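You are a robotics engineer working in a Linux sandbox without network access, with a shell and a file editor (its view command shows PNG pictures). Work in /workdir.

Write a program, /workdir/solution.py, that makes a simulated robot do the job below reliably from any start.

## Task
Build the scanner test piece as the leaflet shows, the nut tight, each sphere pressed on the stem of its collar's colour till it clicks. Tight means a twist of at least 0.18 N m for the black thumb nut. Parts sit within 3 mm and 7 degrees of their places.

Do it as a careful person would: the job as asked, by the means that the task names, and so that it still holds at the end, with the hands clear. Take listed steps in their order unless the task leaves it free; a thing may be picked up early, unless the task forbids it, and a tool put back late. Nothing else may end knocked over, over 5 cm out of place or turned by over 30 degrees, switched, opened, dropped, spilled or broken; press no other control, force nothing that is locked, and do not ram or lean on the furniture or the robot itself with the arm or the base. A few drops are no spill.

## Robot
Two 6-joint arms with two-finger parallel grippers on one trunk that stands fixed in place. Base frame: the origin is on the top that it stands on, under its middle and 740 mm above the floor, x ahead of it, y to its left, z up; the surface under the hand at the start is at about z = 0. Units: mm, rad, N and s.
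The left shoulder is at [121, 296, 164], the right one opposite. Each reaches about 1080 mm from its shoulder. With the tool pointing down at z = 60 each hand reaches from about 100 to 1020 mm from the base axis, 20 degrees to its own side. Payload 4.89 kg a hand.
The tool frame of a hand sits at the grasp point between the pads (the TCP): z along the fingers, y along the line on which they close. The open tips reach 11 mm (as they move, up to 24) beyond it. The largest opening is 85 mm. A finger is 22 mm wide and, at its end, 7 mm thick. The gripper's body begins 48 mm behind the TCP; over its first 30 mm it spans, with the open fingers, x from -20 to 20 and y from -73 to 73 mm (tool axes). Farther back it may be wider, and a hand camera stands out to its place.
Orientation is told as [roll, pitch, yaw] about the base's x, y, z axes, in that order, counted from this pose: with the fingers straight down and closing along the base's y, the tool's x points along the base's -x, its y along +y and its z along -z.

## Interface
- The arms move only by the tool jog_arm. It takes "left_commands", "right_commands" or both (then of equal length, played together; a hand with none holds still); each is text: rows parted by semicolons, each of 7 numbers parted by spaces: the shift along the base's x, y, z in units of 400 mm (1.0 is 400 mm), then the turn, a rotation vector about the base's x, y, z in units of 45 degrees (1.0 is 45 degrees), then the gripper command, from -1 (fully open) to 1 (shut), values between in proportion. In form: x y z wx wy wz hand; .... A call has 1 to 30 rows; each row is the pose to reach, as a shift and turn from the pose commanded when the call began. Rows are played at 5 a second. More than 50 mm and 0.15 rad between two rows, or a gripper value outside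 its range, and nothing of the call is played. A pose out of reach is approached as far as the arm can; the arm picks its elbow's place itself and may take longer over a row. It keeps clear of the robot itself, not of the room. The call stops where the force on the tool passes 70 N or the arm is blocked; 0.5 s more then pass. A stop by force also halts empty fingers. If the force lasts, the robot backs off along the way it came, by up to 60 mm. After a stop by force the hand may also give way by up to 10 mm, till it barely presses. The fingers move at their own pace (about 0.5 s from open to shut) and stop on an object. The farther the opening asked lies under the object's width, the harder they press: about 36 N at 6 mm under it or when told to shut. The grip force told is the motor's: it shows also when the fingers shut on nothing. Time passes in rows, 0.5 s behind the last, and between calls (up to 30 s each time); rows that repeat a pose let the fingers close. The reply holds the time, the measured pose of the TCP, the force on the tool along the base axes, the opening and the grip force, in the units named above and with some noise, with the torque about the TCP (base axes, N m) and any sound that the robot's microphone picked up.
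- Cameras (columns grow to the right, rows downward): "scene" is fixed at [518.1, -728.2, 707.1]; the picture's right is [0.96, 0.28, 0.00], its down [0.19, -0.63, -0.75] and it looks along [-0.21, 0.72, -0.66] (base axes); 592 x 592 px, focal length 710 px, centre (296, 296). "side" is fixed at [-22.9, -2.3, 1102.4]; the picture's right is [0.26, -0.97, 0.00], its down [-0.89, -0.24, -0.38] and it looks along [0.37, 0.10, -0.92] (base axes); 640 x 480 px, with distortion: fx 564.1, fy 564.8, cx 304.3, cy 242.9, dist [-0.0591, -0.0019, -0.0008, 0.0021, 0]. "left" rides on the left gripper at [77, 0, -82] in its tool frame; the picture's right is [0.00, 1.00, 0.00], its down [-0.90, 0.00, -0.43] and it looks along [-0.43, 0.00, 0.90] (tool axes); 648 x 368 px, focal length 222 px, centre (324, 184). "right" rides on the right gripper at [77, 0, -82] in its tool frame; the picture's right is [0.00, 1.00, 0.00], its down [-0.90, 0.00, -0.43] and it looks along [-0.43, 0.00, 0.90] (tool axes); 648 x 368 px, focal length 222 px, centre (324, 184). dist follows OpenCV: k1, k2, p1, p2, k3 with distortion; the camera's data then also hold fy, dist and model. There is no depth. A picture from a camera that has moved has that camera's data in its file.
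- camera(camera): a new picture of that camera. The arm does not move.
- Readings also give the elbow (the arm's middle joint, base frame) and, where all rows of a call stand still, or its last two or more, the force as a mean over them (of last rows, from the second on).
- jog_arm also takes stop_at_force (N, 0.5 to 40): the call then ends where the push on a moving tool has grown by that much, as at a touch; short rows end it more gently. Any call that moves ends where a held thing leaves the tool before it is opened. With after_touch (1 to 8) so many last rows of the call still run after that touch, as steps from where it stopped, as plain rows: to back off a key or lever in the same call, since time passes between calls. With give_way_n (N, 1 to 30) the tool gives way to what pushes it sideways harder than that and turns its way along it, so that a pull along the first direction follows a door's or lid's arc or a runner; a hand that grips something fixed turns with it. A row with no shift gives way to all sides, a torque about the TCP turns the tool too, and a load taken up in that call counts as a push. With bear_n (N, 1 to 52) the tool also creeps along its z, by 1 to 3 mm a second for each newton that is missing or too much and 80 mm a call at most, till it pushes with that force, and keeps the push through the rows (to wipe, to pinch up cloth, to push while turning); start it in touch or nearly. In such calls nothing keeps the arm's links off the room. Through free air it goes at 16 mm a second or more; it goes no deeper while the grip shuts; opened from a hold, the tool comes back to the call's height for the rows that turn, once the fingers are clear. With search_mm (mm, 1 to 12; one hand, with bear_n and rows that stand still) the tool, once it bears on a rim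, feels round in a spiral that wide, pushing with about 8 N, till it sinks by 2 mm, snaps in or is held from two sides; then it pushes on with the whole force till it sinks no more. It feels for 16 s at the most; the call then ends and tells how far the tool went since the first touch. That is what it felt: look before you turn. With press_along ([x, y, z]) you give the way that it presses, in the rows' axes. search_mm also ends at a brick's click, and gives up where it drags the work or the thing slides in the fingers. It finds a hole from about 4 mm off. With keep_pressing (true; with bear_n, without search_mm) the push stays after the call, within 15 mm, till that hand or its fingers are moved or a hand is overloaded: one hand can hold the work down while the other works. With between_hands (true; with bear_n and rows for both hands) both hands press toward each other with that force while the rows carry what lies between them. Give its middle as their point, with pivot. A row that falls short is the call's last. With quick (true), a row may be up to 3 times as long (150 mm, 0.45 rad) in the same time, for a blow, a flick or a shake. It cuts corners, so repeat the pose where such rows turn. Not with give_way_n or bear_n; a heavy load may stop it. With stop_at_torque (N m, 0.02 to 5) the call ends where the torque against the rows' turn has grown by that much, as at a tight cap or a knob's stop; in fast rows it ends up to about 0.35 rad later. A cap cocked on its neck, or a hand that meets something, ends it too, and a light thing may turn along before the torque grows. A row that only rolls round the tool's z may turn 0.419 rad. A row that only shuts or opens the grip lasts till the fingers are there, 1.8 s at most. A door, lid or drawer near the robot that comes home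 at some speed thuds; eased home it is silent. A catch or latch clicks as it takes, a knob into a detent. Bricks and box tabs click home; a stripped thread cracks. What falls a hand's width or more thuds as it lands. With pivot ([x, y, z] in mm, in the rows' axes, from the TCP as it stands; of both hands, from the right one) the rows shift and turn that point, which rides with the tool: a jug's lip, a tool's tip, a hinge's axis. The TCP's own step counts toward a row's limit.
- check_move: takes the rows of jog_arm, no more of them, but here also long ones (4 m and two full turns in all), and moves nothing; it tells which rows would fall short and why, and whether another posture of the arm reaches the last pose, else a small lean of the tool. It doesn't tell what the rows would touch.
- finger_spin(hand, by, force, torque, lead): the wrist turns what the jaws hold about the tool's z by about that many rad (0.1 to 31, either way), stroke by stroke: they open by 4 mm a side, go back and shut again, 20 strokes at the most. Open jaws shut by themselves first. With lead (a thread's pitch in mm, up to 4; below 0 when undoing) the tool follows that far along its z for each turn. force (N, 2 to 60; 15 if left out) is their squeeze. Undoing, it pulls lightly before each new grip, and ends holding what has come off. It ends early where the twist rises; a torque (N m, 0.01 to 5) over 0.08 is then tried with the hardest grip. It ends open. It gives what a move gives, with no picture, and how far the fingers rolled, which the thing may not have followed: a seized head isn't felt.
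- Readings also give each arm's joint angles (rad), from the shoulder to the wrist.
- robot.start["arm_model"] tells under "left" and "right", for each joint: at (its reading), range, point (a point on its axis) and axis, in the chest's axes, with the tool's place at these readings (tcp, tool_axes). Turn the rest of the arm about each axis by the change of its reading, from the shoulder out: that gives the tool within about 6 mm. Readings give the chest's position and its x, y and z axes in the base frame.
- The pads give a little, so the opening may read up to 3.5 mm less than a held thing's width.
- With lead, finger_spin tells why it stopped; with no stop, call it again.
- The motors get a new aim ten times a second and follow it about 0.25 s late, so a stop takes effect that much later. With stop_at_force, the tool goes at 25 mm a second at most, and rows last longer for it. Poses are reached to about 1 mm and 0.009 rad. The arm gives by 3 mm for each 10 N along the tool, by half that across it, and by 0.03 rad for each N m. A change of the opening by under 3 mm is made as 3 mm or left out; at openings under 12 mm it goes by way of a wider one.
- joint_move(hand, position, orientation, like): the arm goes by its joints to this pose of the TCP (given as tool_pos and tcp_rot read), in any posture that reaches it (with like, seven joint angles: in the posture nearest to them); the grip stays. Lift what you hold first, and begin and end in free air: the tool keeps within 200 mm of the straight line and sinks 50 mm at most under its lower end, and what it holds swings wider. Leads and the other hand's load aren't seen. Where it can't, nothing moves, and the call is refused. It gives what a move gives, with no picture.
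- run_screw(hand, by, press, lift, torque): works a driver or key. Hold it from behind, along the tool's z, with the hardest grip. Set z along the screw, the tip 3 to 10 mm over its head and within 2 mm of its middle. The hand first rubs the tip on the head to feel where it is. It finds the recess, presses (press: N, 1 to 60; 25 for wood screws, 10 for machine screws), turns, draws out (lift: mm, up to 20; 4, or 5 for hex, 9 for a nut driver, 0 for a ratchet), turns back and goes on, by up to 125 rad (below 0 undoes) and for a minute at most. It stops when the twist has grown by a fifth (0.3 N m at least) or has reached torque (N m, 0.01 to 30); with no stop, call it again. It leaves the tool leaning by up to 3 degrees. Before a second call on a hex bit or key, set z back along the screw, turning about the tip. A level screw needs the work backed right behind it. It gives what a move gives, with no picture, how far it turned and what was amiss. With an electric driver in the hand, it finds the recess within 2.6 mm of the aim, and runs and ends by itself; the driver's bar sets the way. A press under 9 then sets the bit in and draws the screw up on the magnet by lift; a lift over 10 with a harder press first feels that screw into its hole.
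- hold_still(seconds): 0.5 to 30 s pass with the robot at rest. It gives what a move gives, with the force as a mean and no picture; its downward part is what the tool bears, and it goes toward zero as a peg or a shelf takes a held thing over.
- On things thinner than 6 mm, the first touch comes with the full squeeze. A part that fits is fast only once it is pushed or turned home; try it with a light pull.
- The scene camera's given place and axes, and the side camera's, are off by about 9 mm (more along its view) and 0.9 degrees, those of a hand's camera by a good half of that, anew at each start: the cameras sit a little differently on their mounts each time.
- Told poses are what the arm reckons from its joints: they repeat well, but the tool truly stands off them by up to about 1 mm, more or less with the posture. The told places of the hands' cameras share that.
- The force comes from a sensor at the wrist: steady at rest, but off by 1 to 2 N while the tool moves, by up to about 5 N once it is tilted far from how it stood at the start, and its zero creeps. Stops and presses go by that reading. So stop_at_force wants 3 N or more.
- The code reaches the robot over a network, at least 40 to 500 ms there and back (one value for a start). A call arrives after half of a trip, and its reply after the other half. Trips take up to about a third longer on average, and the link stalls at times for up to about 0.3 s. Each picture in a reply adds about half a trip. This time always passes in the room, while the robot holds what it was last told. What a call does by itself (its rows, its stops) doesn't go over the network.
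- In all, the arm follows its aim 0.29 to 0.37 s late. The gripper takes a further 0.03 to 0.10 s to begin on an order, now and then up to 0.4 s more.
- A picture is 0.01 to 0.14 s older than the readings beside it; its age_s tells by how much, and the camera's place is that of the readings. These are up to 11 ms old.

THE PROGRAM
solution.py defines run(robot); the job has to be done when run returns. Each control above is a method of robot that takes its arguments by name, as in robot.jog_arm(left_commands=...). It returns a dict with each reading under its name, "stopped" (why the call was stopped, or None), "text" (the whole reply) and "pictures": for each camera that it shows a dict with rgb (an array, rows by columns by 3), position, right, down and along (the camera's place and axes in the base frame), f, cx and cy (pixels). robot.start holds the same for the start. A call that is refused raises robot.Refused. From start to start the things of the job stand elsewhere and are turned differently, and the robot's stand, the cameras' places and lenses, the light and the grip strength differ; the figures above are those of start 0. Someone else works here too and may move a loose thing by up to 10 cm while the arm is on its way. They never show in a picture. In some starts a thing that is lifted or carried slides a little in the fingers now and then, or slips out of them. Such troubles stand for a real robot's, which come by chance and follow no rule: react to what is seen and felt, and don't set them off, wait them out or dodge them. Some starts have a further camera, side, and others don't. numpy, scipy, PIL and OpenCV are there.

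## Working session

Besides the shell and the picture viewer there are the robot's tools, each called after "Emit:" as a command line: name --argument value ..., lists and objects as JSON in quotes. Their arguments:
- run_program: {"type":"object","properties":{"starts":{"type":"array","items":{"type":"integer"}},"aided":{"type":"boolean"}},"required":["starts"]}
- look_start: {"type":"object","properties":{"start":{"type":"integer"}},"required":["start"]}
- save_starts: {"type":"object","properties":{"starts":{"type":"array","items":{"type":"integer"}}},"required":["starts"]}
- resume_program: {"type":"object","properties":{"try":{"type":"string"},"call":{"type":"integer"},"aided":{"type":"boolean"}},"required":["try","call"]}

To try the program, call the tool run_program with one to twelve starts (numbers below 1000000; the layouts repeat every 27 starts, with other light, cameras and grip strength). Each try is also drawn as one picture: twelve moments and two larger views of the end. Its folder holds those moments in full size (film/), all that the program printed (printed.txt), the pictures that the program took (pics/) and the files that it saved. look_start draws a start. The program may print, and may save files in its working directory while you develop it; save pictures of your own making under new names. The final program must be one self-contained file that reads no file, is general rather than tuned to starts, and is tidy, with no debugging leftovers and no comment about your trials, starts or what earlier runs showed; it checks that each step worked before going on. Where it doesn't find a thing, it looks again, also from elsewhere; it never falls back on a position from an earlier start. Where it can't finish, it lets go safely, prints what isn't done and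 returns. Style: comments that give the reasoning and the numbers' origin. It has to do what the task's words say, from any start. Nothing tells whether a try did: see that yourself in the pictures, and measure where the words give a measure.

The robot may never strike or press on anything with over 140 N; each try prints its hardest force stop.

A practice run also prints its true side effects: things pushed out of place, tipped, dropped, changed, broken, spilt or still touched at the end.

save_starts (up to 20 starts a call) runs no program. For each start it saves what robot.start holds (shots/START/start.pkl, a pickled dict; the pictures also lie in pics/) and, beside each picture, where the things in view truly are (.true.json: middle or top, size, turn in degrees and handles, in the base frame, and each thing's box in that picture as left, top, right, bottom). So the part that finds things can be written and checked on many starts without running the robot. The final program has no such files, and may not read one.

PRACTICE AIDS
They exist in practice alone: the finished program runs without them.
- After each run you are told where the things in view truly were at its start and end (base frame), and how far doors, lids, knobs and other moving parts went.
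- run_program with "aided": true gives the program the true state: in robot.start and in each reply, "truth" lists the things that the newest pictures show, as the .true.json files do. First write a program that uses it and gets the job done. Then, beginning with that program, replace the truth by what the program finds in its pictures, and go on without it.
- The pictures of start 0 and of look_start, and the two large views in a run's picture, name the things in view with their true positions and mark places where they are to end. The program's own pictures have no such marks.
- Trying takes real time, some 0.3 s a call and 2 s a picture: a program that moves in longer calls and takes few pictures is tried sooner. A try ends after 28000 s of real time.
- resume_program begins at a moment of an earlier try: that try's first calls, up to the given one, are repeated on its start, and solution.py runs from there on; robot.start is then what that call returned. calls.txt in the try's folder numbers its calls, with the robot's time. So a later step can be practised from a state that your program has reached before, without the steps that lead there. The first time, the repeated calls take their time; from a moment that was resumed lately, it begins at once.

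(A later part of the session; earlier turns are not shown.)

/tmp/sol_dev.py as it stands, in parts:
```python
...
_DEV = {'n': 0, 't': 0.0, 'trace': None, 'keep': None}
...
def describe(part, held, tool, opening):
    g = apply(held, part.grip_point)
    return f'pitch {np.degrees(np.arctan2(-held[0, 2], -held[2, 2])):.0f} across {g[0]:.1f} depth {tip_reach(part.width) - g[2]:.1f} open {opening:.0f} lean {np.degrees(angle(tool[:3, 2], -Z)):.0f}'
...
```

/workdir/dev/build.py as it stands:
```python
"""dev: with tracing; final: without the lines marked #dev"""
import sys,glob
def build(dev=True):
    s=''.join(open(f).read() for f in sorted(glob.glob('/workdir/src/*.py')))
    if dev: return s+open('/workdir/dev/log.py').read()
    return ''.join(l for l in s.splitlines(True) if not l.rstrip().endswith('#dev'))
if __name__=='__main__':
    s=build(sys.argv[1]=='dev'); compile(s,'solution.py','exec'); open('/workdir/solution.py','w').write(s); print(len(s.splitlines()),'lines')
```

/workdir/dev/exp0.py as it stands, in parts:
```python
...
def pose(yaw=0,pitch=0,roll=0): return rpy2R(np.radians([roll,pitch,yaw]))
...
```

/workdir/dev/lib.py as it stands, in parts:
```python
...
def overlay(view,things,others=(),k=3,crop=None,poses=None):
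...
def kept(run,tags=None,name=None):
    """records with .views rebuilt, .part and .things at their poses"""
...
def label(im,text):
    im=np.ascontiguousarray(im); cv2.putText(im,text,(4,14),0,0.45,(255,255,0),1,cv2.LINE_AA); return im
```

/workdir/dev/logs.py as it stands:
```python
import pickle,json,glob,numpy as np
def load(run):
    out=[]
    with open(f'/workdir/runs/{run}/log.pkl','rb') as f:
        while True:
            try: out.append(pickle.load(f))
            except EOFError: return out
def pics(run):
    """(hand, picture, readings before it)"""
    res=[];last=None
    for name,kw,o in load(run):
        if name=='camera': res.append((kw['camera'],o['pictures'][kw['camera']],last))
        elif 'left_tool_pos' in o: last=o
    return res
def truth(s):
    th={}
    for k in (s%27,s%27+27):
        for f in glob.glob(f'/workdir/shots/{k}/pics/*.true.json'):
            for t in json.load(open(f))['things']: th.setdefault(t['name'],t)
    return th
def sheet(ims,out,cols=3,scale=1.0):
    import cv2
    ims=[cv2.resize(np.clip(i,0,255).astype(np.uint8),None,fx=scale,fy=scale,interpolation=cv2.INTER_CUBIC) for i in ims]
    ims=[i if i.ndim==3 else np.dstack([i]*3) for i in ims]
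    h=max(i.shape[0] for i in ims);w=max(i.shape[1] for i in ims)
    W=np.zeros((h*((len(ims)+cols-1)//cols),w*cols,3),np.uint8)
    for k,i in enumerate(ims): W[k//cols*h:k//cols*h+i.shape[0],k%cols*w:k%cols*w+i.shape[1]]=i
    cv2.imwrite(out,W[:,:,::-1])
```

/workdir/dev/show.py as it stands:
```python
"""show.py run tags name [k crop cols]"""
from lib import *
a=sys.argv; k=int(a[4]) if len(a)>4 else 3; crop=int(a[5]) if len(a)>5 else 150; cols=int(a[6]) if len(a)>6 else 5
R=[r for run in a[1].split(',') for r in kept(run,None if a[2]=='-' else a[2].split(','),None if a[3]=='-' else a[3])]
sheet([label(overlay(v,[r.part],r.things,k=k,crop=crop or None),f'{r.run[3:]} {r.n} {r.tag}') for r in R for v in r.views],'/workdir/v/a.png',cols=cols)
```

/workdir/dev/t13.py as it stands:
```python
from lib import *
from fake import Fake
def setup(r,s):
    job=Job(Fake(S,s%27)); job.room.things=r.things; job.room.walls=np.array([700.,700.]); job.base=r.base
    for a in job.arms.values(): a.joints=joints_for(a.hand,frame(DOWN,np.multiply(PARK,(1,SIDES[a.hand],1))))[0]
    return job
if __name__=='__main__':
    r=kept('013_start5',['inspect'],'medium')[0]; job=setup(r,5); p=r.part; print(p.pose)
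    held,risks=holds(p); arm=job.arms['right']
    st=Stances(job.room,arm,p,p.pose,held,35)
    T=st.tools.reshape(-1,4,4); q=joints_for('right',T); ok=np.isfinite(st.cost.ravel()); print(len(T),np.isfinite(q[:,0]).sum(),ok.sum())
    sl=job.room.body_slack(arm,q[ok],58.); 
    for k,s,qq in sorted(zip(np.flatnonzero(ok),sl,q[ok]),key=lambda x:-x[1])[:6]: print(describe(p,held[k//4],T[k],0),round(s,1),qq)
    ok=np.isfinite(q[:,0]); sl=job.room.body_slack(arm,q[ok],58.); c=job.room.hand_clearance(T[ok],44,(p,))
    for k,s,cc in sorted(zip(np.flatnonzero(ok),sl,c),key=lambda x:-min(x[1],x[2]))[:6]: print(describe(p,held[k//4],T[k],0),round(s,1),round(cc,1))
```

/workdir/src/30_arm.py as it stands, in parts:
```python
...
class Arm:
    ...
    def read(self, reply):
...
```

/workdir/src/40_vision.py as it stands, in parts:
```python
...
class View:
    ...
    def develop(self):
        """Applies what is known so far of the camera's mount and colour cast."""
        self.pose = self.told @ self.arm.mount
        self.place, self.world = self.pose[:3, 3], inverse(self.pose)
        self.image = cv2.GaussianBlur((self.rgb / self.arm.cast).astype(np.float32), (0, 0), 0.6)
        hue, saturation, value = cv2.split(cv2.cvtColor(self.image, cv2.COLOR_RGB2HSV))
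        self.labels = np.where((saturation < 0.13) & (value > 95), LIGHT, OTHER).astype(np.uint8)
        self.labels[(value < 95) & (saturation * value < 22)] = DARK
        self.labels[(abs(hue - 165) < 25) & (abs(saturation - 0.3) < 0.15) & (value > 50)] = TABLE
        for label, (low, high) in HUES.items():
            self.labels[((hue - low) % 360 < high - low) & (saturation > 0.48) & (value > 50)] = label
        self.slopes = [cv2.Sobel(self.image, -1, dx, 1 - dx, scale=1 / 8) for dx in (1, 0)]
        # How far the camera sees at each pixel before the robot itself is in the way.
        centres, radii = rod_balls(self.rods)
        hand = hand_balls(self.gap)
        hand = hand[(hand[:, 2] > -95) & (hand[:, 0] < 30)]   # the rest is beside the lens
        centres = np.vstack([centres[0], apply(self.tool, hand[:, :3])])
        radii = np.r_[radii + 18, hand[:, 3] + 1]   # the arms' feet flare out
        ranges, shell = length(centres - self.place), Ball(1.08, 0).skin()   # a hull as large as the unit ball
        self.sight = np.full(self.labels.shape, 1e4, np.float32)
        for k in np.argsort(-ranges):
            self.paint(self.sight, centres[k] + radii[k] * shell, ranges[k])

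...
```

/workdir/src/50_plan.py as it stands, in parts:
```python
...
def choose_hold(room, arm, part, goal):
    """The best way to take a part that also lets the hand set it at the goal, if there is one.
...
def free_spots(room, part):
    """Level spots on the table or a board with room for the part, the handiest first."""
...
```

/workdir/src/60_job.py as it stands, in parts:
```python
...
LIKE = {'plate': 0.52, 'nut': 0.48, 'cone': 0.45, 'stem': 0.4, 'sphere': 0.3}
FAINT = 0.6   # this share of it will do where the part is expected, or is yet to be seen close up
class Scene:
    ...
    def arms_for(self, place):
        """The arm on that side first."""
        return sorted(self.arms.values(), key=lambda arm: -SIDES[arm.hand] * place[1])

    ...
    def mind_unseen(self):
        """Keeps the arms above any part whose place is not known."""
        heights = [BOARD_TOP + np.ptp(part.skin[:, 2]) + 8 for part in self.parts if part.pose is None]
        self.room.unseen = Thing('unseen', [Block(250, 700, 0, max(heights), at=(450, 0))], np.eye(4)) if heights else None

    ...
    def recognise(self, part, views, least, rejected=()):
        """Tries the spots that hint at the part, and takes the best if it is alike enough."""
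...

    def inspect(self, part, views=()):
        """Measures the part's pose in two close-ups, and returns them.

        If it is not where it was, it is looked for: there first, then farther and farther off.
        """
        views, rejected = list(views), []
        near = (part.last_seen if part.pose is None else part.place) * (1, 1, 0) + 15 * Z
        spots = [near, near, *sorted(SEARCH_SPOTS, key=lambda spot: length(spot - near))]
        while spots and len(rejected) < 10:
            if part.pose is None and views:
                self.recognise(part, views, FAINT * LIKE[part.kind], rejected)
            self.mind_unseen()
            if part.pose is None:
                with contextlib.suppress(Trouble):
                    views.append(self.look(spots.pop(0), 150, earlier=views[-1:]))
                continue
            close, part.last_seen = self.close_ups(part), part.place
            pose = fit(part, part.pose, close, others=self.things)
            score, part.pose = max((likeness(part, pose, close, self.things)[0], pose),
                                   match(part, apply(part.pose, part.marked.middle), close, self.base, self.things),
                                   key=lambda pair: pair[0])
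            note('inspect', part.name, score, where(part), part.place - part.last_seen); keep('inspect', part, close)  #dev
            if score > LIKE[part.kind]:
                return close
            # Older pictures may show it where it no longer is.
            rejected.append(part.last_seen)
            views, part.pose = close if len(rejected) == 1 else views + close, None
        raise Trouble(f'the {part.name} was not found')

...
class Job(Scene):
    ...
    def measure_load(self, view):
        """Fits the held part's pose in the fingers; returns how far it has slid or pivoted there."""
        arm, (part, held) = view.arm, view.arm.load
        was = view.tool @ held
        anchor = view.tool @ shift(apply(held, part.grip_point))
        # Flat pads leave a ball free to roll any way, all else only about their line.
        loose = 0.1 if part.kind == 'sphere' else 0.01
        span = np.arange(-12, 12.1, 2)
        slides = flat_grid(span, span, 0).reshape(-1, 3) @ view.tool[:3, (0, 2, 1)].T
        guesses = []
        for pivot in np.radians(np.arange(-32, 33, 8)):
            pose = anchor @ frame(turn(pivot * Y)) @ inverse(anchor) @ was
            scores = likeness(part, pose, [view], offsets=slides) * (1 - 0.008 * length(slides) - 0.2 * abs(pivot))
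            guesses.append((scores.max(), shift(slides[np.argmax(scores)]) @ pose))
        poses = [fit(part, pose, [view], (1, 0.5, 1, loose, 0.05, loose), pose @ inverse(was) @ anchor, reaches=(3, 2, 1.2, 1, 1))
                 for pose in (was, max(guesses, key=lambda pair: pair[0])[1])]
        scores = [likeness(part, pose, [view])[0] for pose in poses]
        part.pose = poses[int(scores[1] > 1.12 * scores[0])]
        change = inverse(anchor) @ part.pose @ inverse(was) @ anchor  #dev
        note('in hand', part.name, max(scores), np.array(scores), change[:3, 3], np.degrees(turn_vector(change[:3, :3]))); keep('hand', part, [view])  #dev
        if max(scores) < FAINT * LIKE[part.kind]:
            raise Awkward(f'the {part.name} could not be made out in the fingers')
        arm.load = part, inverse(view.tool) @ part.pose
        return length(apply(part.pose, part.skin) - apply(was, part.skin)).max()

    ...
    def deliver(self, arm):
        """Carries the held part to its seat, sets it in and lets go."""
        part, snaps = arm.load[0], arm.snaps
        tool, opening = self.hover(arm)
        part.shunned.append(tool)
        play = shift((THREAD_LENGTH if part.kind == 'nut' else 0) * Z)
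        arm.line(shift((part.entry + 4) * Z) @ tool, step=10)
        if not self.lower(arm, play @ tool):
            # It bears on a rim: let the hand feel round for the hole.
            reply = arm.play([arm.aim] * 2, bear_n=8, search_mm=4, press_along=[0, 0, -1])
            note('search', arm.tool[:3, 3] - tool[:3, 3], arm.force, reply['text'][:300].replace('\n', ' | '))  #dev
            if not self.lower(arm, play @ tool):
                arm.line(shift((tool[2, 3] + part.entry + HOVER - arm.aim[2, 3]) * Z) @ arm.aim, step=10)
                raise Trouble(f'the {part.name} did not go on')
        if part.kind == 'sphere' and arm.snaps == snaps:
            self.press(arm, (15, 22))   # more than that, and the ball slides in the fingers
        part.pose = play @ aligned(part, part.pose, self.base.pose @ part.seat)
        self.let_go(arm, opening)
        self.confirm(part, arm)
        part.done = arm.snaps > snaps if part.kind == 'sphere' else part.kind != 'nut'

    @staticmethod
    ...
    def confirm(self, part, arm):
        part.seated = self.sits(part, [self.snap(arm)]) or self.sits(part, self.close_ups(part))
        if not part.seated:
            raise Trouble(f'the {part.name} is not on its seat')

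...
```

```bash
cd /workdir && python3 - <<'E'
def sub(path, old, new, count=1):
    s=open(path).read(); assert s.count(old)>=1, (path, old); open(path,'w').write(s.replace(old,new,count))
j='src/60_job.py'
sub(j,'''    def inspect(self, part, views=()):''','''    def inspect(self, part, older=()):''')
sub(j,'''        views, rejected = list(views), []
''','''        views, rejected = [], []
''')
sub(j,'''            if part.pose is None and views:
                self.recognise(part, views, FAINT * LIKE[part.kind], rejected)
            self.mind_unseen()
            if part.pose is None:
''','''            if part.pose is None and (views or older):
                self.recognise(part, [*older, *views], FAINT * LIKE[part.kind], rejected)
            self.mind_unseen()
            if part.pose is None:
                older = ()   # they may show it where it no longer is
''')
sub(j,'''            # Older pictures may show it where it no longer is.
            rejected.append(part.last_seen)
            views, part.pose = close if len(rejected) == 1 else views + close, None
''','''            rejected.append(part.last_seen)
            views, part.pose = views + close, None
''')
sub(j,'''        self.confirm(part, arm)
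        part.done = arm.snaps''','''        self.confirm(part, arm)
        part.shunned.clear()
        part.done = arm.snaps''')
E
python3 dev/build.py dev
cat > dev/t14.py <<'E'
from t13 import *
import time
def setup2(r,s):
    job=setup(r,s); job.boards=[t for t in r.things if t.name=='board']; job.parts=[t for t in r.things if isinstance(t,Part)]; return job
if __name__=='__main__':
  for run,s in (('013_start5',5),('013_start0',0)):
    for r in kept(run,['inspect']):
        job=setup2(r,s); p=r.part; t=time.time()
        for goal in (r.base.pose@p.seat,None):
            for arm in job.arms_for(p.place):
                b=choose_hold(job.room,arm,p,goal)
                if b[1] is not None: break
            if b[1] is not None: break
        print(s,p.name,arm.hand,goal is not None,round(b[0],2),b[1] is not None and describe(p,*b[1:]),'%.1fs'%(time.time()-t))
    t=time.time(); print(free_spots(job.room,p)[:5],time.time()-t)
  for r in kept('013_start0',['hand']):
    job=setup2(r,0); v=r.views[0]; v.arm.load=(r.part,r.load); t=time.time(); S._DEV['trace']=sys.stdout; job.measure_load(v)
E
cd dev && python3 t14.py
```

```text
1789 lines
5 large step plate right True 3.0 pitch -0 across 0.0 depth 6.5 open 70 lean 8 0.1s
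5 medium step plate left False inf False 1.4s
5 medium step plate right True 7.75 pitch -30 across -7.0 depth 3.5 open 58 lean 20 0.2s
5 medium step plate right True 7.89 pitch -30 across -7.0 depth 3.5 open 58 lean 20 0.1s
[[ 440. -220.    8.]
 [ 440. -240.    8.]
 [ 440. -200.    8.]
 [ 420. -200.    8.]
 [ 360. -500.    0.]] 0.13296747207641602
0 large step plate right True 4.8 pitch -0 across -7.0 depth 3.5 open 70 lean 1 0.2s
0 medium step plate right True 3.13 pitch -0 across 0.0 depth 6.5 open 58 lean 1 0.1s
0 small step plate right True 4.51 pitch -15 across -5.0 depth 5.0 open 46 lean 9 0.1s
0 thumb nut right True 1.95 pitch -0 across 0.0 depth 10.0 open 42 lean 2 0.3s
0 cone right True 3.88 pitch -15 across -3.0 depth 6.5 open 54 lean 3 0.4s
0 red stem left True 3.13 pitch -15 across 0.0 depth 8.0 open 29 lean 15 0.5s
0 yellow stem left True 1.81 pitch -0 across 0.0 depth 14.0 open 29 lean 2 0.3s
0 green stem left True 1.76 pitch -0 across 0.0 depth 14.0 open 29 lean 1 0.4s
0 blue stem left True 1.76 pitch -0 across 0.0 depth 14.0 open 29 lean 0 0.4s
0 red sphere left True 5.16 pitch 45 across -5.0 depth 5.0 open 39 lean 37 0.3s
0 yellow sphere left True 4.2 pitch 30 across -5.0 depth 6.5 open 44 lean 44 0.3s
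[[ 360. -160.    8.]
 [ 340. -160.    8.]
 [ 380. -160.    8.]
 [ 360. -180.    8.]
 [ 340. -180.    8.]] 0.12280893325805664
0 0s in hand large step plate 0.76 [0.76 0.76] [0.38 0.07 0.13] [-0.17 -0.27 -0.05]
0 0s in hand medium step plate 0.62 [0.62 0.62] [ 0.39  0.01 -0.09] [-0.09 -0.17 -0.05]
0 0s in hand small step plate 0.52 [0.51 0.52] [-0.39 -0.01 -0.8 ] [-0.02 -1.97  0.  ]
0 0s in hand thumb nut 0.42 [0.42 0.41] [-0.44  0.03 -0.38] [ 0.01 -0.78  0.  ]
0 0s in hand cone 0.71 [0.71 0.71] [0.66 0.04 0.29] [-0.36  3.26  0.12]
0 0s in hand red stem 0.42 [0.37 0.42] [-2.06 -0.21  4.02] [ 0.12 -0.85 -0.03]
0 0s in hand yellow stem 0.49 [0.45 0.49] [ 0.14 -0.01  0.05] [ 0.07  0.17 -0.  ]
0 0s in hand green stem 0.42 [0.31 0.42] [ 9.82  0.07 11.89] [  0.07 -16.83   0.01]
0 0s in hand blue stem 0.45 [0.45 0.45] [ 0.22  0.   -0.07] [-0.17  0.47  0.  ]
0 0s in hand red sphere 0.42 [0.42 0.42] [ 0.08 -0.25 -0.09] [ 0.16 -0.44  0.54]
0 0s in hand yellow sphere 0.58 [0.57 0.58] [-0.5  -0.08 -0.05] [ 0.99  0.25 -1.66]
0 0s in hand yellow sphere 0.54 [0.54 0.54] [-0.12 -0.04  0.13] [ 0.04  0.12 -0.04]
0 0s in hand yellow sphere 0.54 [0.54 0.54] [-0.1  -0.02  0.09] [ 0.01 -0.01 -0.03]
```

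```bash
cd /workdir/dev && python3 show.py 013_start0,013_start4 hand stem 4 190 4
```

```text
(no output)
```

View /workdir/v/a.png

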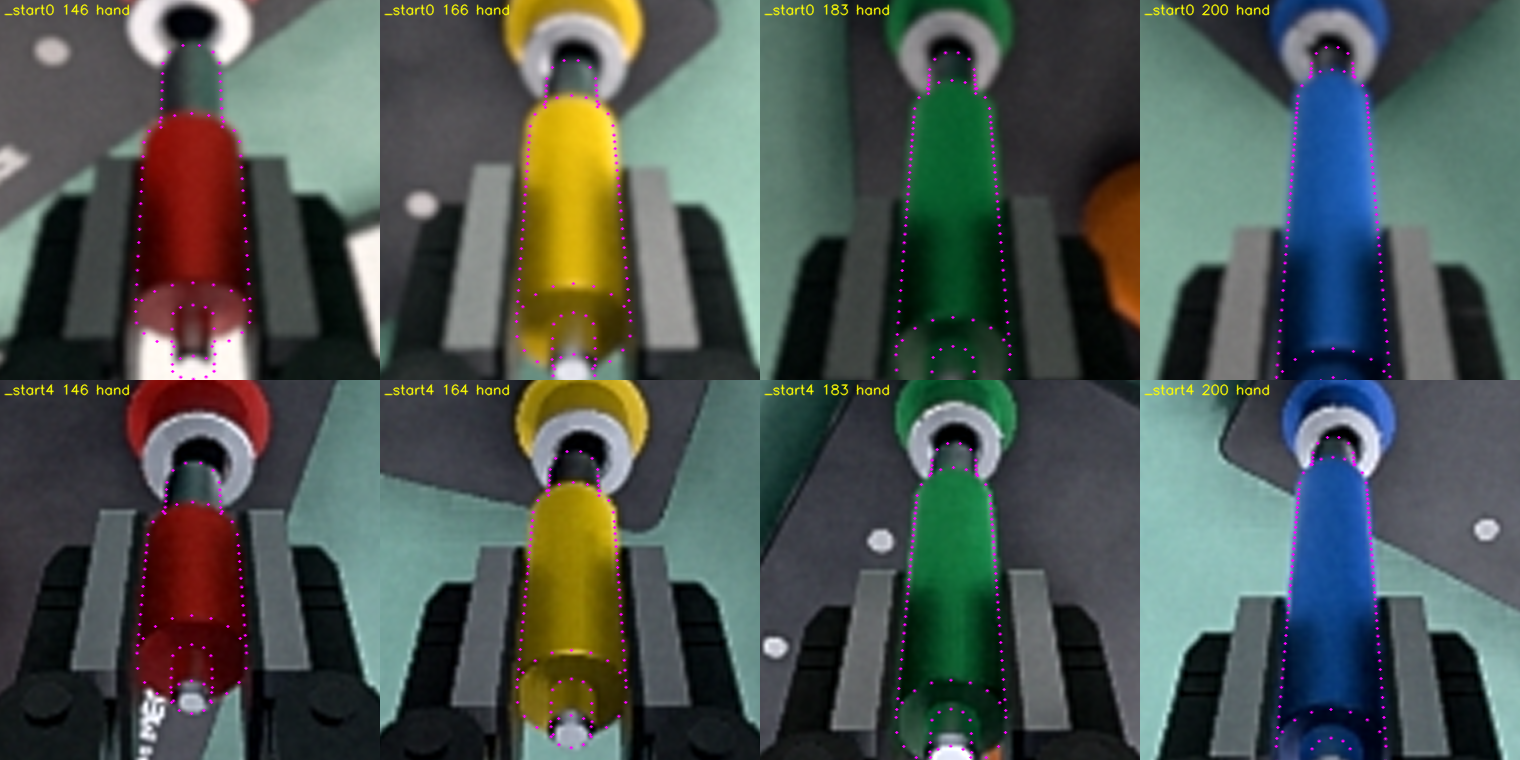

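```bash
cd /workdir && python3 - <<'E'
def sub(path, old, new, count=1):
    s=open(path).read(); assert s.count(old)>=1, (path, old); open(path,'w').write(s.replace(old,new,count))
sub('src/40_vision.py','(saturation > 0.48) & (value > 50)] = label','(saturation > 0.48) & (saturation * value > 20)] = label')
sub('src/60_job.py','scores[1] > 1.12 * scores[0]','scores[1] > 1.25 * scores[0]')
E
cat > dev/t15.py <<'E'
from t14 import *
for run in sys.argv[1:]:
  for r in kept(run,['hand']):
    job=setup2(r,0); v=r.views[0]; v.arm.load=(r.part,r.load); t=time.time(); S._DEV['trace']=sys.stdout; job.measure_load(v)
E
cd dev && python3 t15.py 013_start0 013_start4 013_start6 | grep "stem\|nut"; cd ..; python3 dev/build.py dev
```

```text
0 0s in hand thumb nut 0.42 [0.42 0.42] [-0.44  0.03 -0.38] [ 0.01 -0.78  0.  ]
0 0s in hand red stem 0.43 [0.37 0.43] [ 0.23 -0.21  0.27] [ 0.1  -1.03 -0.02]
0 0s in hand yellow stem 0.49 [0.45 0.49] [ 0.14 -0.01  0.05] [ 0.07  0.17 -0.  ]
0 0s in hand green stem 0.39 [0.39 0.39] [ 0.15 -0.17  0.05] [-0.08  0.32  0.  ]
0 0s in hand blue stem 0.53 [0.53 0.53] [ 0.22  0.   -0.07] [-0.17  0.47  0.  ]
0 0s in hand thumb nut 0.39 [0.36 0.39] [-0.63  0.12 -0.27] [-0.01 -0.   -0.  ]
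0 0s in hand red stem 0.36 [0.36 0.36] [0.28 0.03 0.3 ] [ 0.02 -0.57  0.  ]
0 0s in hand yellow stem 0.42 [0.42 0.42] [0.27 0.02 0.12] [-0.09  0.07  0.  ]
0 0s in hand green stem 0.47 [0.47 0.47] [-0.21 -0.04 -0.3 ] [-0.08 -0.13 -0.  ]
0 0s in hand blue stem 0.54 [0.54 0.54] [ 0.08  0.07 -0.18] [ 0.01  0.35 -0.  ]
0 0s in hand thumb nut 0.36 [0.3  0.36] [-0.75  0.1  -0.49] [-0.01 -0.69 -0.  ]
0 0s in hand red stem 0.4 [0.36 0.4 ] [0.37 0.3  0.21] [-0.07 -0.22 -0.  ]
0 0s in hand yellow stem 0.45 [0.42 0.45] [0.85 0.1  0.66] [-0.22 -0.06 -0.  ]
0 0s in hand green stem 0.49 [0.47 0.49] [-0.11  0.4  -0.38] [-0.18  0.34  0.  ]
0 0s in hand blue stem 0.52 [0.52 0.52] [ 0.13  0.38 -0.22] [-0.12  0.18  0.  ]
1789 lines
```

Emit:
run_program --starts '[0,2,5,13]'

```text
start 0: the program ran to its end; ended at 723 s after 318 calls; force stops 0; side effects: none; picture: runs/014_start0/film.png
truly, at the start (base frame, mm): test piece base middle [286.0, 19.0, 35.0], turned 10.0 degrees; red stem middle [267.0, 398.0, 35.0], turned 37.0 degrees; yellow stem middle [449.0, 377.0, 44.0], turned -91.0 degrees; green stem middle [447.0, 215.0, 53.0], turned -91.0 degrees; blue stem middle [448.0, 323.0, 62.0], turned -91.0 degrees; large step plate middle [240.0, -266.0, 13.0], turned -6.0 degrees; medium step plate middle [438.0, -141.0, 13.0], turned 161.0 degrees; small step plate middle [268.0, -359.0, 11.0], turned -35.0 degrees; gauge cone middle [216.0, -196.0, 27.0], turned -38.0 degrees; red collar sphere middle [397.0, 288.0, 20.0], turned -129.0 degrees; yellow collar sphere middle [319.0, 316.0, 22.0], turned 143.0 degrees; green collar sphere middle [293.0, 190.0, 24.0], turned -57.0 degrees; blue collar sphere middle [358.0, 216.0, 32.0], turned -161.0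 degrees; black thumb nut middle [398.0, -252.0, 17.0], turned 105.0 degrees; test piece leaflet middle [623.0, -72.0, 133.0], turned -94.0 degrees; sphere parts board middle [363.0, 297.0, 12.0], turned -91.0 degrees
truly, at the end (base frame, mm): test piece base middle [286.0, 18.0, 35.0], turned 10.0 degrees; red stem middle [399.0, -17.0, 50.0], turned 38.0 degrees; yellow stem middle [192.0, -55.0, 59.0], turned -155.0 degrees; green stem middle [379.0, 91.0, 68.0], turned -110.0 degrees; blue stem middle [172.0, 53.0, 77.0], turned -155.0 degrees; large step plate middle [251.0, 12.0, 28.0], turned 11.0 degrees; medium step plate middle [251.0, 12.0, 38.0], turned -169.0 degrees; small step plate middle [251.0, 12.0, 48.0], turned -80.0 degrees; gauge cone middle [333.0, 27.0, 45.0], turned -87.0 degrees; red collar sphere middle [399.0, -17.0, 86.0], turned 70.0 degrees; yellow collar sphere middle [192.0, -55.0, 107.0], turned 46.0 degrees; green collar sphere middle [379.0, 91.0, 127.0], turned 131.0 degrees; blue collar sphere middle [172.0, 53.0, 148.0], turned 165.0 degrees; black thumb nut middle [251.0, 12.0, 61.0], turned 120.0 degrees; sphere parts board middle [363.0, 297.0, 12.0], turned -91.0 degrees; gauge parts board middle [356.0, -243.0, 4.0], turned -94.0 degrees
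The test piece is built.

start 2: the program ran to its end; ended at 1220 s after 455 calls; force stops 0; side effects: none; picture: runs/014_start2/film.png
truly, at the start (base frame, mm): test piece base middle [292.0, 9.0, 35.0], turned -144.0 degrees; red stem middle [478.0, 415.0, 27.0], turned -104.0 degrees; yellow stem middle [449.0, 371.0, 44.0], turned -90.0 degrees; green stem middle [449.0, 209.0, 53.0], turned -90.0 degrees; blue stem middle [449.0, 317.0, 62.0], turned -90.0 degrees; large step plate middle [444.0, -229.0, 13.0], turned 48.0 degrees; medium step plate middle [453.0, -380.0, 13.0], turned 129.0 degrees; small step plate middle [360.0, -364.0, 13.0], turned 129.0 degrees; gauge cone middle [273.0, -282.0, 30.0], turned 37.0 degrees; red collar sphere middle [486.0, 265.0, 20.0], turned -138.0 degrees; yellow collar sphere middle [350.0, 180.0, 22.0], turned -174.0 degrees; green collar sphere middle [303.0, 422.0, 16.0], turned 84.0 degrees; blue collar sphere middle [303.0, 284.0, 32.0], turned 27.0 degrees; black thumb nut middle [227.0, -197.0, 12.0], turned 157.0 degrees; test piece leaflet middle [607.0, 3.0, 133.0], turned -90.0 degrees; gauge parts board middle [364.0, -270.0, 4.0], turned -90.0 degrees
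truly, at the end (base frame, mm): test piece base middle [292.0, 9.0, 35.0], turned -144.0 degrees; red stem middle [174.0, -9.0, 50.0], turned -173.0 degrees; yellow stem middle [344.0, 115.0, 59.0], turned -128.0 degrees; green stem middle [240.0, -97.0, 68.0], turned -128.0 degrees; blue stem middle [409.0, 27.0, 77.0], turned -133.0 degrees; large step plate middle [320.0, 30.0, 28.0], turned 126.0 degrees; medium step plate middle [320.0, 30.0, 38.0], turned -144.0 degrees; small step plate middle [320.0, 30.0, 48.0], turned -144.0 degrees; gauge cone middle [253.0, -19.0, 45.0], turned 89.0 degrees; red collar sphere middle [174.0, -9.0, 86.0], turned 7.0 degrees; yellow collar sphere middle [344.0, 115.0, 107.0], turned 60.0 degrees; green collar sphere middle [240.0, -97.0, 127.0], turned 61.0 degrees; blue collar sphere middle [409.0, 27.0, 148.0], turned -42.0 degrees; black thumb nut middle [320.0, 30.0, 61.0], turned 62.0 degrees; sphere parts board middle [364.0, 290.0, 12.0], turned -90.0 degrees; gauge parts board middle [364.0, -270.0, 4.0], turned -90.0 degrees
Once more: the thumb nut was not found.
Once more: the blue sphere could not be made out in the fingers.
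Once more: the blue sphere did not go on.
Once more: the blue sphere did not go on.
The test piece is built.

start 5: the program ran to its end; ended at 533 s after 188 calls; force stops 0; side effects: none; picture: runs/014_start5/film.png
truly, at the start (base frame, mm): test piece base middle [279.0, 6.0, 35.0], turned -8.0 degrees; red stem middle [220.0, 419.0, 7.0], turned 21.0 degrees; yellow stem middle [437.0, 364.0, 44.0], turned -87.0 degrees; green stem middle [444.0, 202.0, 53.0], turned -87.0 degrees; blue stem middle [440.0, 310.0, 62.0], turned -87.0 degrees; large step plate middle [504.0, -272.0, 10.0], turned -142.0 degrees; medium step plate middle [246.0, -397.0, 9.0], turned 100.0 degrees; small step plate middle [338.0, -141.0, 11.0], turned -76.0 degrees; gauge cone middle [294.0, -236.0, 30.0], turned 25.0 degrees; red collar sphere middle [408.0, 205.0, 20.0], turned 105.0 degrees; yellow collar sphere middle [339.0, 212.0, 22.0], turned -44.0 degrees; green collar sphere middle [245.0, 157.0, 23.0], turned -71.0 degrees; blue collar sphere middle [389.0, 319.0, 32.0], turned 18.0 degrees; black thumb nut middle [485.0, -365.0, 13.0], turned 151.0 degrees; test piece leaflet middle [608.0, 99.0, 133.0], turned -91.0 degrees; gauge parts board middle [355.0, -263.0, 4.0], turned -94.0 degrees
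truly, at the end (base frame, mm): test piece base middle [278.0, 5.0, 35.0], turned -8.0 degrees; red stem middle [220.0, 419.0, 7.0], turned 21.0 degrees; yellow stem middle [437.0, 364.0, 44.0], turned -87.0 degrees; green stem middle [444.0, 202.0, 53.0], turned -87.0 degrees; blue stem middle [440.0, 310.0, 62.0], turned -87.0 degrees; large step plate middle [243.0, 10.0, 28.0], turned -98.0 degrees; medium step plate middle [243.0, 10.0, 38.0], turned 82.0 degrees; small step plate middle [243.0, 10.0, 48.0], turned -98.0 degrees; gauge cone middle [325.0, -1.0, 45.0], turned 62.0 degrees; red collar sphere middle [408.0, 205.0, 20.0], turned 105.0 degrees; yellow collar sphere middle [339.0, 212.0, 22.0], turned -44.0 degrees; green collar sphere middle [245.0, 157.0, 23.0], turned -71.0 degrees; blue collar sphere middle [389.0, 319.0, 32.0], turned 18.0 degrees; black thumb nut middle [243.0, 10.0, 61.0], turned -79.0 degrees; sphere parts board middle [356.0, 279.0, 12.0], turned -87.0 degrees; gauge parts board middle [355.0, -263.0, 4.0], turned -94.0 degrees
Once more: no hand can get at the red stem.
Once more: no hand can get at the red stem.
Once more: no hand can get at the red stem.
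Once more: no hand can get at the red stem.
Once more: no hand can get at the red stem.
Once more: no hand can get at the red stem.
Once more: no hand can get at the red stem.
Once more: no hand can get at the red stem.
Once more: no hand can get at the red stem.
Once more: no hand can get at the red stem.
Stopped: the red stem could not be fitted.
Not done: red stem, yellow stem, green stem, blue stem, red sphere, yellow sphere, green sphere, blue sphere.

start 13: the program ran to its end; ended at 739 s after 319 calls; force stops 0; side effects: none; picture: runs/014_start13/film.png
truly, at the start (base frame, mm): test piece base middle [311.0, -20.0, 35.0], turned -3.0 degrees; red stem middle [420.0, 235.0, 35.0], turned 78.0 degrees; yellow stem middle [398.0, 364.0, 44.0], turned -89.0 degrees; green stem middle [401.0, 202.0, 53.0], turned -89.0 degrees; blue stem middle [399.0, 310.0, 62.0], turned -89.0 degrees; large step plate middle [379.0, -271.0, 13.0], turned 171.0 degrees; medium step plate middle [256.0, -373.0, 12.0], turned 23.0 degrees; small step plate middle [248.0, -214.0, 13.0], turned 150.0 degrees; gauge cone middle [173.0, -249.0, 28.0], turned 42.0 degrees; red collar sphere middle [66.0, 287.0, 12.0], turned -55.0 degrees; yellow collar sphere middle [252.0, 213.0, 22.0], turned -108.0 degrees; green collar sphere middle [355.0, 313.0, 24.0], turned -28.0 degrees; blue collar sphere middle [293.0, 419.0, 24.0], turned 123.0 degrees; black thumb nut middle [324.0, -185.0, 17.0], turned -168.0 degrees; test piece leaflet middle [568.0, 24.0, 133.0], turned -88.0 degrees; sphere parts board middle [314.0, 282.0, 12.0], turned -89.0 degrees
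truly, at the end (base frame, mm): test piece base middle [310.0, -20.0, 35.0], turned -3.0 degrees; red stem middle [412.0, -80.0, 50.0], turned 44.0 degrees; yellow stem middle [203.0, -70.0, 59.0], turned -167.0 degrees; green stem middle [418.0, 29.0, 68.0], turned -106.0 degrees; blue stem middle [208.0, 39.0, 77.0], turned -137.0 degrees; large step plate middle [275.0, -19.0, 28.0], turned 177.0 degrees; medium step plate middle [275.0, -19.0, 38.0], turned -3.0 degrees; small step plate middle [275.0, -19.0, 48.0], turned 177.0 degrees; gauge cone middle [358.0, -23.0, 45.0], turned -37.0 degrees; red collar sphere middle [412.0, -80.0, 86.0], turned -174.0 degrees; yellow collar sphere middle [203.0, -70.0, 107.0], turned 79.0 degrees; green collar sphere middle [418.0, 29.0, 127.0], turned 81.0 degrees; blue collar sphere middle [208.0, 39.0, 148.0], turned 45.0 degrees; black thumb nut middle [275.0, -19.0, 61.0], turned -158.0 degrees; sphere parts board middle [314.0, 282.0, 12.0], turned -89.0 degrees; gauge parts board middle [312.0, -255.0, 4.0], turned -89.0 degrees
The test piece is built.
```

```bash
cd /workdir && sed -n '/inspect red sphere/,$p' runs/014_start0/trace.txt | cut -c1-150 | grep -v "base_in\|pregrasp\|shut" | head -44; echo; grep -n "nut" runs/014_start2/trace.txt | cut -c1-150 | head -24
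```

```text
228 561s inspect red sphere 0.63 [396.5 288.1  19.7] tilt 82.5 [-0.38  0.05 -0.49]
228 561s hold red sphere left True 5.03 pitch 45 across -5.0 depth 5.0 open 39 lean 38
237 581s in hand red sphere 0.53 [0.45 0.53] [-0.49 -0.19  0.13] [-0.25  0.2   0.24]
237 581s stem True 0.46 [-0.18  0.02  0.  ]
239 585s lower 5 [ 0.47 -0.06  1.18] [-0.5  0.1  0.8] True
240 587s press 15 [404.9   0.3 100.7] [-0.6  0.1  3.1] 0 True
241 590s heard: snap
241 590s press 22 [406.2   0.2  98.4] [-1.3  0.6 20.2] 1 False
245 595s set red sphere 0.42 [-0.2   0.01  0.33]
249 601s inspect yellow sphere 0.49 [317.7 315.4  22.1] tilt 74.4 [-0.82  0.22 -0.61]
249 601s hold yellow sphere left True 4.14 pitch 45 across -5.0 depth 6.5 open 44 lean 30
257 618s in hand yellow sphere 0.59 [0.59 0.59] [-0.28 -0.01  0.53] [-0.55  0.41  0.53]
257 618s stem True 0.59 [-0.07 -0.13 -0.  ]
259 621s lower 5 [ 0.11 -0.43  1.66] [0.1 0.1 2.2] True
260 624s heard: snap
260 624s press 15 [203.9 -44.2 118. ] [ 0.2  0.5 -0.7] 1 True
264 628s set yellow sphere 0.45 [ 0.15 -0.22  0.31]
269 637s inspect green sphere 0.5 [292.8 190.4  23.5] tilt 58.8 [0.25 0.17 0.36]
269 637s hold green sphere left True 2.87 pitch 45 across 0.0 depth 10.0 open 49 lean 14
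279 661s in hand green sphere 0.47 [0.47 0.47] [ 0.06 -0.29  0.46] [ 0.36 -0.06 -0.36]
279 661s stem True 0.51 [-0.45 -0.15 -0.01]
281 664s lower 5 [-0.1  -0.64  1.13] [ 0.1 -0.5  1.4] True
282 666s press 15 [370.9  98.4 141.3] [-0.3 -0.6  2.9] 0 True
283 669s heard: snap
283 669s press 22 [371.7  98.5 139.5] [-1.2 -1.  22.3] 1 False
287 674s set green sphere 0.36 [-0.07 -0.08 -0.49]
291 680s inspect blue sphere 0.42 [356.6 216.5  32.2] tilt 1.2 [-0.72  0.46  0.03]
291 680s hold blue sphere left True 1.46 pitch -0 across 0.0 depth 14.0 open 54 lean 1
299 694s in hand blue sphere 0.32 [0.16 0.32] [ 0.31 -0.14 -0.1 ] [ 0.19  7.63 -0.02]
299 694s stem True 0.58 [-0.21 -0.01  0.  ]
301 697s lower 5 [0.31 0.01 7.3 ] [0.5 0.1 1.5] True
303 700s lower 5 [ 0.51 -0.39  7.3 ] [0.7 0.1 1.1] True
305 702s lower 7 [0.51 0.01 7.  ] [0.2 0.5 0. ] True
307 704s lower 9 [ 0.51 -0.69  1.4 ] [-0.1  0.1  1.8] True
308 707s press 15 [171.   52.7 161.1] [-0.1  0.3  2.1] 0 True
309 709s heard: snap
309 709s press 22 [171.6  51.8 159.6] [-0.9  1.3 21.4] 1 False
313 713s set blue sphere 0.13 [ 0.15 -0.63  0.04]
317 719s set blue sphere 0.41 [ 0.13 -0.62  0.45]

10:38 62s recognise thumb nut [0.62] [ 227.9 -196.1   11.5] tilt 38.7
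46:99 207s inspect thumb nut 0.43 [ 227.  -196.8   11.5] tilt 40.8 [-0.92 -0.65  0.04]
47:99 207s recognise thumb nut [0.43 0.06 0.03 0.05 0.03 0.01 0.  ] [ 227.  -196.8   11.5] tilt 40.8
48:103 214s inspect thumb nut 0.43 [ 226.9 -196.8   11.4] tilt 41.1 [-0.02 -0.03 -0.13]
49:103 214s recognise thumb nut [0.06 0.03 0.05 0.02 0.01] False
50:105 223s recognise thumb nut [0.06 0.03 0.1  0.02] False
51:107 230s recognise thumb nut [0.06 0.04 0.08 0.02] False
52:109 238s recognise thumb nut [0.06 0.   0.04 0.09 0.02] False
53:111 245s recognise thumb nut [0.06 0.   0.09 0.04 0.02] False
54:113 252s recognise thumb nut [0.08 0.   0.09 0.04 0.02] False
55:115 260s recognise thumb nut [0.07 0.   0.09 0.04 0.03] False
56:117 266s recognise thumb nut [0.07 0.   0.01 0.01 0.01 0.09 0.04] False
57:119 275s recognise thumb nut [0.04 0.11 0.32 0.01 0.09 0.04 0.03] [337.8 151.6  10.9] tilt 22.0
58:124 293s inspect thumb nut 0.14 [346.6 145.6  18.5] tilt 15.4 [ 8.81 -6.01  7.63]
59:124 293s recognise thumb nut [0.16 0.21 0.04 0.16 0.11 0.04 0.01] False
60:127 305s recognise thumb nut [0.16 0.21 0.04 0.16 0.11 0.04 0.01] False
61:129 313s recognise thumb nut [0.16 0.21 0.04 0.16 0.11 0.04 0.01] False
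62:132 325s recognise thumb nut [0.16 0.23 0.04 0.16 0.11 0.04 0.01] False
63:134 334s recognise thumb nut [0.16 0.22 0.04 0.05 0.11 0.09 0.01] False
64:137 347s recognise thumb nut [0.16 0.22 0.04 0.05 0.11 0.09 0.09] False
65:140 358s recognise thumb nut [0.17 0.12 0.22 0.04 0.05 0.11 0.06] False
66:142 367s recognise thumb nut [0.17 0.12 0.22 0.04 0.05 0.09 0.11] False
67:144 374s recognise thumb nut [0.17 0.18 0.22 0.04 0.08 0.11 0.03] False
68:146 384s recognise thumb nut [0.17 0.17 0.22 0.04 0.04 0.11 0.03] False
```

```bash
cd /workdir && grep -n "blue sphere" runs/014_start2/trace.txt | head -4| cut -c1-150; tac runs/014_start2/trace.txt | sed '/set green sphere/q' | tac | cut -c1-330; grep "red stem" runs/014_start5/trace.txt | head -8
```

```text
19:38 62s recognise blue sphere [0.23] False
20:38 62s recognise blue sphere [0.23] [302.9 283.9  32.4] tilt 0.6
21:43 101s inspect blue sphere 0.36 [302.8 283.7  32.3] tilt 0.9 [-0.01 -0.22 -0.11]
170:358 1013s inspect blue sphere 0.56 [302.7 283.7  32.5] tilt 1.8 [-0.17 -0.05  0.19]
353 1004s set green sphere 0.48 [-0.05  0.03  0.36]
358 1013s inspect blue sphere 0.56 [302.7 283.7  32.5] tilt 1.8 [-0.17 -0.05  0.19]
358 1013s hold blue sphere left True 1.56 pitch -0 across 0.0 depth 14.0 open 54 lean 2
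361 1019s pregrasp blue sphere 0.19 [-0.16  0.22 -0.15] 0.44
363 1024s shut 39.6 [-0.52 -0.03  0.4 ] [-0.2 -0.5  0.7]
366 1030s in hand blue sphere 0.33 [0.14 0.33] [ 0.29 -0.09 -0.15] [-3.72 23.83  0.82]
368 1033s in hand blue sphere 0.16 [0.11 0.16] [-1.55 -0.03  2.36] [ -0.51 -16.1    0.17]
368 1033s TROUBLE the blue sphere could not be made out in the fingers
370 1040s aside blue sphere [ 359.9 -200.    32.6] tilt 22.8 [-0.07  0.05 -0.87]
379 1060s inspect blue sphere 0.49 [ 358.8 -199.6   32.2] tilt 2.1 [-1.15  0.38 -0.36]
379 1060s hold blue sphere right True 1.47 pitch -0 across 0.0 depth 14.0 open 54 lean 2
381 1063s pregrasp blue sphere 0.3 [-0.05 -0.11 -0.1 ] 0.29
383 1068s shut 39.6 [-0.51 -0.18  0.41] [ 0.2  0.2 -0.3]
386 1073s in hand blue sphere 0.22 [0.15 0.22] [-0.35  0.16 -0.12] [ 0.03  8.   -0.  ]
386 1073s base_in [0 2 3 8] [-0.81  0.04 -0.81] [ 0.01  0.09 -0.02] 0.35
386 1073s stem True 0.68 [ 0.42 -0.59 -0.  ]
388 1076s lower 5 [0.47 0.31 8.58] [-1.1 -0.6  2.3] True
390 1078s lower 5 [ 0.67 -0.39  8.68] [-0.3 -0.4  1. ] True
392 1081s lower 7 [0.27 0.21 8.58] [-0.5 -0.2  1.5] True
394 1084s lower 9 [0.87 0.01 8.58] [-0.5 -0.6  1.7] True
396 1102s search [0.47 0.61 8.58] [-0.4 -0.1  7.5] time_s: 1102.1 | left_tool_pos: [340.1, 429.7, 300.4] | left_tcp_rot: [0.0, 0.0, -0.005] | left_contact_force: [1.0, -0.2, 0.0] | left_mean force: [1.08, -0.1, -0.09] | left_wrist_torque: [0.03, 0.13, 0.0] | left_finger_gap: 54.0 | left_grip_force: 0.1 | left_joint angles: [-0.5
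397 1103s lower 5 [1.27 0.31 8.58] [-0.2  0.   2. ] True
399 1106s lower 5 [0.27 0.61 8.58] [-1.  -0.8  2.2] True
401 1108s lower 7 [0.27 0.01 8.58] [-0.5  0.   1.6] True
403 1111s lower 9 [0.87 0.61 8.48] [-0.3 -0.1  1.7] True
405 1113s TROUBLE the blue sphere did not go on
407 1115s in hand blue sphere 0.27 [0.27 0.27] [ 0.1   0.03 -0.08] [ 0.36 -0.05 -0.05]
407 1115s base_in [0 2 3 4 5 6 8] [ 0.06  0.13 -0.79] [ 0.01  0.1  -0.1 ] 0.19
407 1115s stem True 0.6 [-0.17 -0.76 -0.  ]
409 1118s lower 5 [0.11 0.17 8.69] [ 0.3 -0.2  2.1] True
411 1120s lower 5 [0.51 0.47 8.69] [0.3 0.  1.2] True
413 1123s lower 7 [ 0.31 -0.03  8.79] [ 0.3 -0.2  1.6] True
415 1125s lower 9 [0.41 0.17 8.59] [0.3 0.  0.9] True
417 1144s search [1.51 0.27 8.39] [ 0.1 -0.1  7.4] time_s: 1143.6 | left_tool_pos: [340.1, 429.8, 300.4] | left_tcp_rot: [0.0, 0.0, -0.005] | left_contact_force: [1.0, -0.1, 0.1] | left_mean force: [1.07, -0.05, 0.01] | left_wrist_torque: [0.02, 0.14, 0.01] | left_finger_gap: 54.0 | left_grip_force: 0.1 | left_joint angles: [-0.
418 1145s lower 5 [2.41 0.17 8.49] [ 0.2 -0.2  1. ] True
420 1147s lower 5 [ 1.71 -0.23  8.69] [0.4 0.6 0.8] True
422 1150s lower 7 [1.31 0.27 8.29] [ 0.6 -0.1  1.8] True
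424 1152s lower 9 [2.11 0.47 8.49] [0.2 0.4 1.9] True
426 1154s TROUBLE the blue sphere did not go on
428 1156s in hand blue sphere 0.33 [0.3  0.33] [-0.11 -0.03  0.23] [-0.81  0.04  0.11]
428 1156s base_in [2 3 4 5 6 7 8] [-0.11 -0.17 -0.3 ] [ 0.04  0.02 -0.01] 0.18
428 1156s stem True 0.61 [-0.49 -0.46  0.  ]
430 1160s lower 5 [0.39 0.1  8.01] [ 0.2 -0.1  1.9] True
432 1162s lower 5 [0.49 0.3  7.91] [-0.5 -0.6  1.6] True
434 1164s lower 7 [ 0.39 -0.2   7.81] [-0.9 -0.2  1.8] True
436 1167s lower 9 [-0.01 -0.1   7.91] [ 0.1 -0.1  2.3] True
438 1186s search [ 1.29 -0.7   7.81] [ 0.1 -0.2  7.7] time_s: 1185.5 | left_tool_pos: [340.1, 429.7, 300.4] | left_tcp_rot: [0.0, 0.0, -0.005] | left_contact_force: [1.1, 0.0, 0.1] | left_mean force: [1.12, -0.12, -0.05] | left_wrist_torque: [0.02, 0.15, 0.0] | left_finger_gap: 54.0 | left_grip_force: 0.1 | left_joint angles: [-
439 1187s lower 5 [ 1.39 -1.1   7.91] [0.3 0.4 3.2] True
441 1190s lower 5 [ 1.89 -0.8   3.31] [ 0.2 -0.1  1.8] True
443 1192s lower 7 [ 2.19 -0.5   3.01] [ 0.7 -0.7  4.3] True
444 1195s press 15 [412.1  24.8 161.4] [ 0.8 -0.6 14.6] 0 False
445 1197s heard: snap
445 1197s press 22 [412.8  24.9 160.1] [ 1.6 -0.8 21.2] 1 False
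449 1201s set blue sphere 0.18 [-0.28 -0.18  0.65]
454 1215s set blue sphere 0.45 [-1.03  0.15  0.49]
38 60s recognise red stem [0.67] [220.3 419.4   6.3] tilt 90.2
142 429s inspect red stem 0.72 [219.9 419.6   7.9] tilt 90.1 [-0.43  0.26  1.64]
142 429s hold red stem left True inf False
143 434s hold red stem right True inf False
143 434s hold red stem left False inf False
143 434s hold red stem right False inf False
143 434s TROUBLE no hand can get at the red stem
147 440s inspect red stem 0.71 [220.1 419.2   7.9] tilt 90.6 [ 0.24 -0.46 -0.02]
```

```bash
cd /workdir/dev && python3 - <<'E'
from lib import *
R=kept('014_start0',['hand'],'sphere')+kept('014_start2',['hand'],'blue sph')[:4]+kept('014_start2',['inspect'],'nut')[:1]
sheet([label(overlay(v,[r.part],r.things,k=3,crop=150),f'{r.run[3:]} {r.n} {r.tag}') for r in R for v in r.views],'/workdir/v/a.png',cols=5)
E
```

```text
(no output)
```

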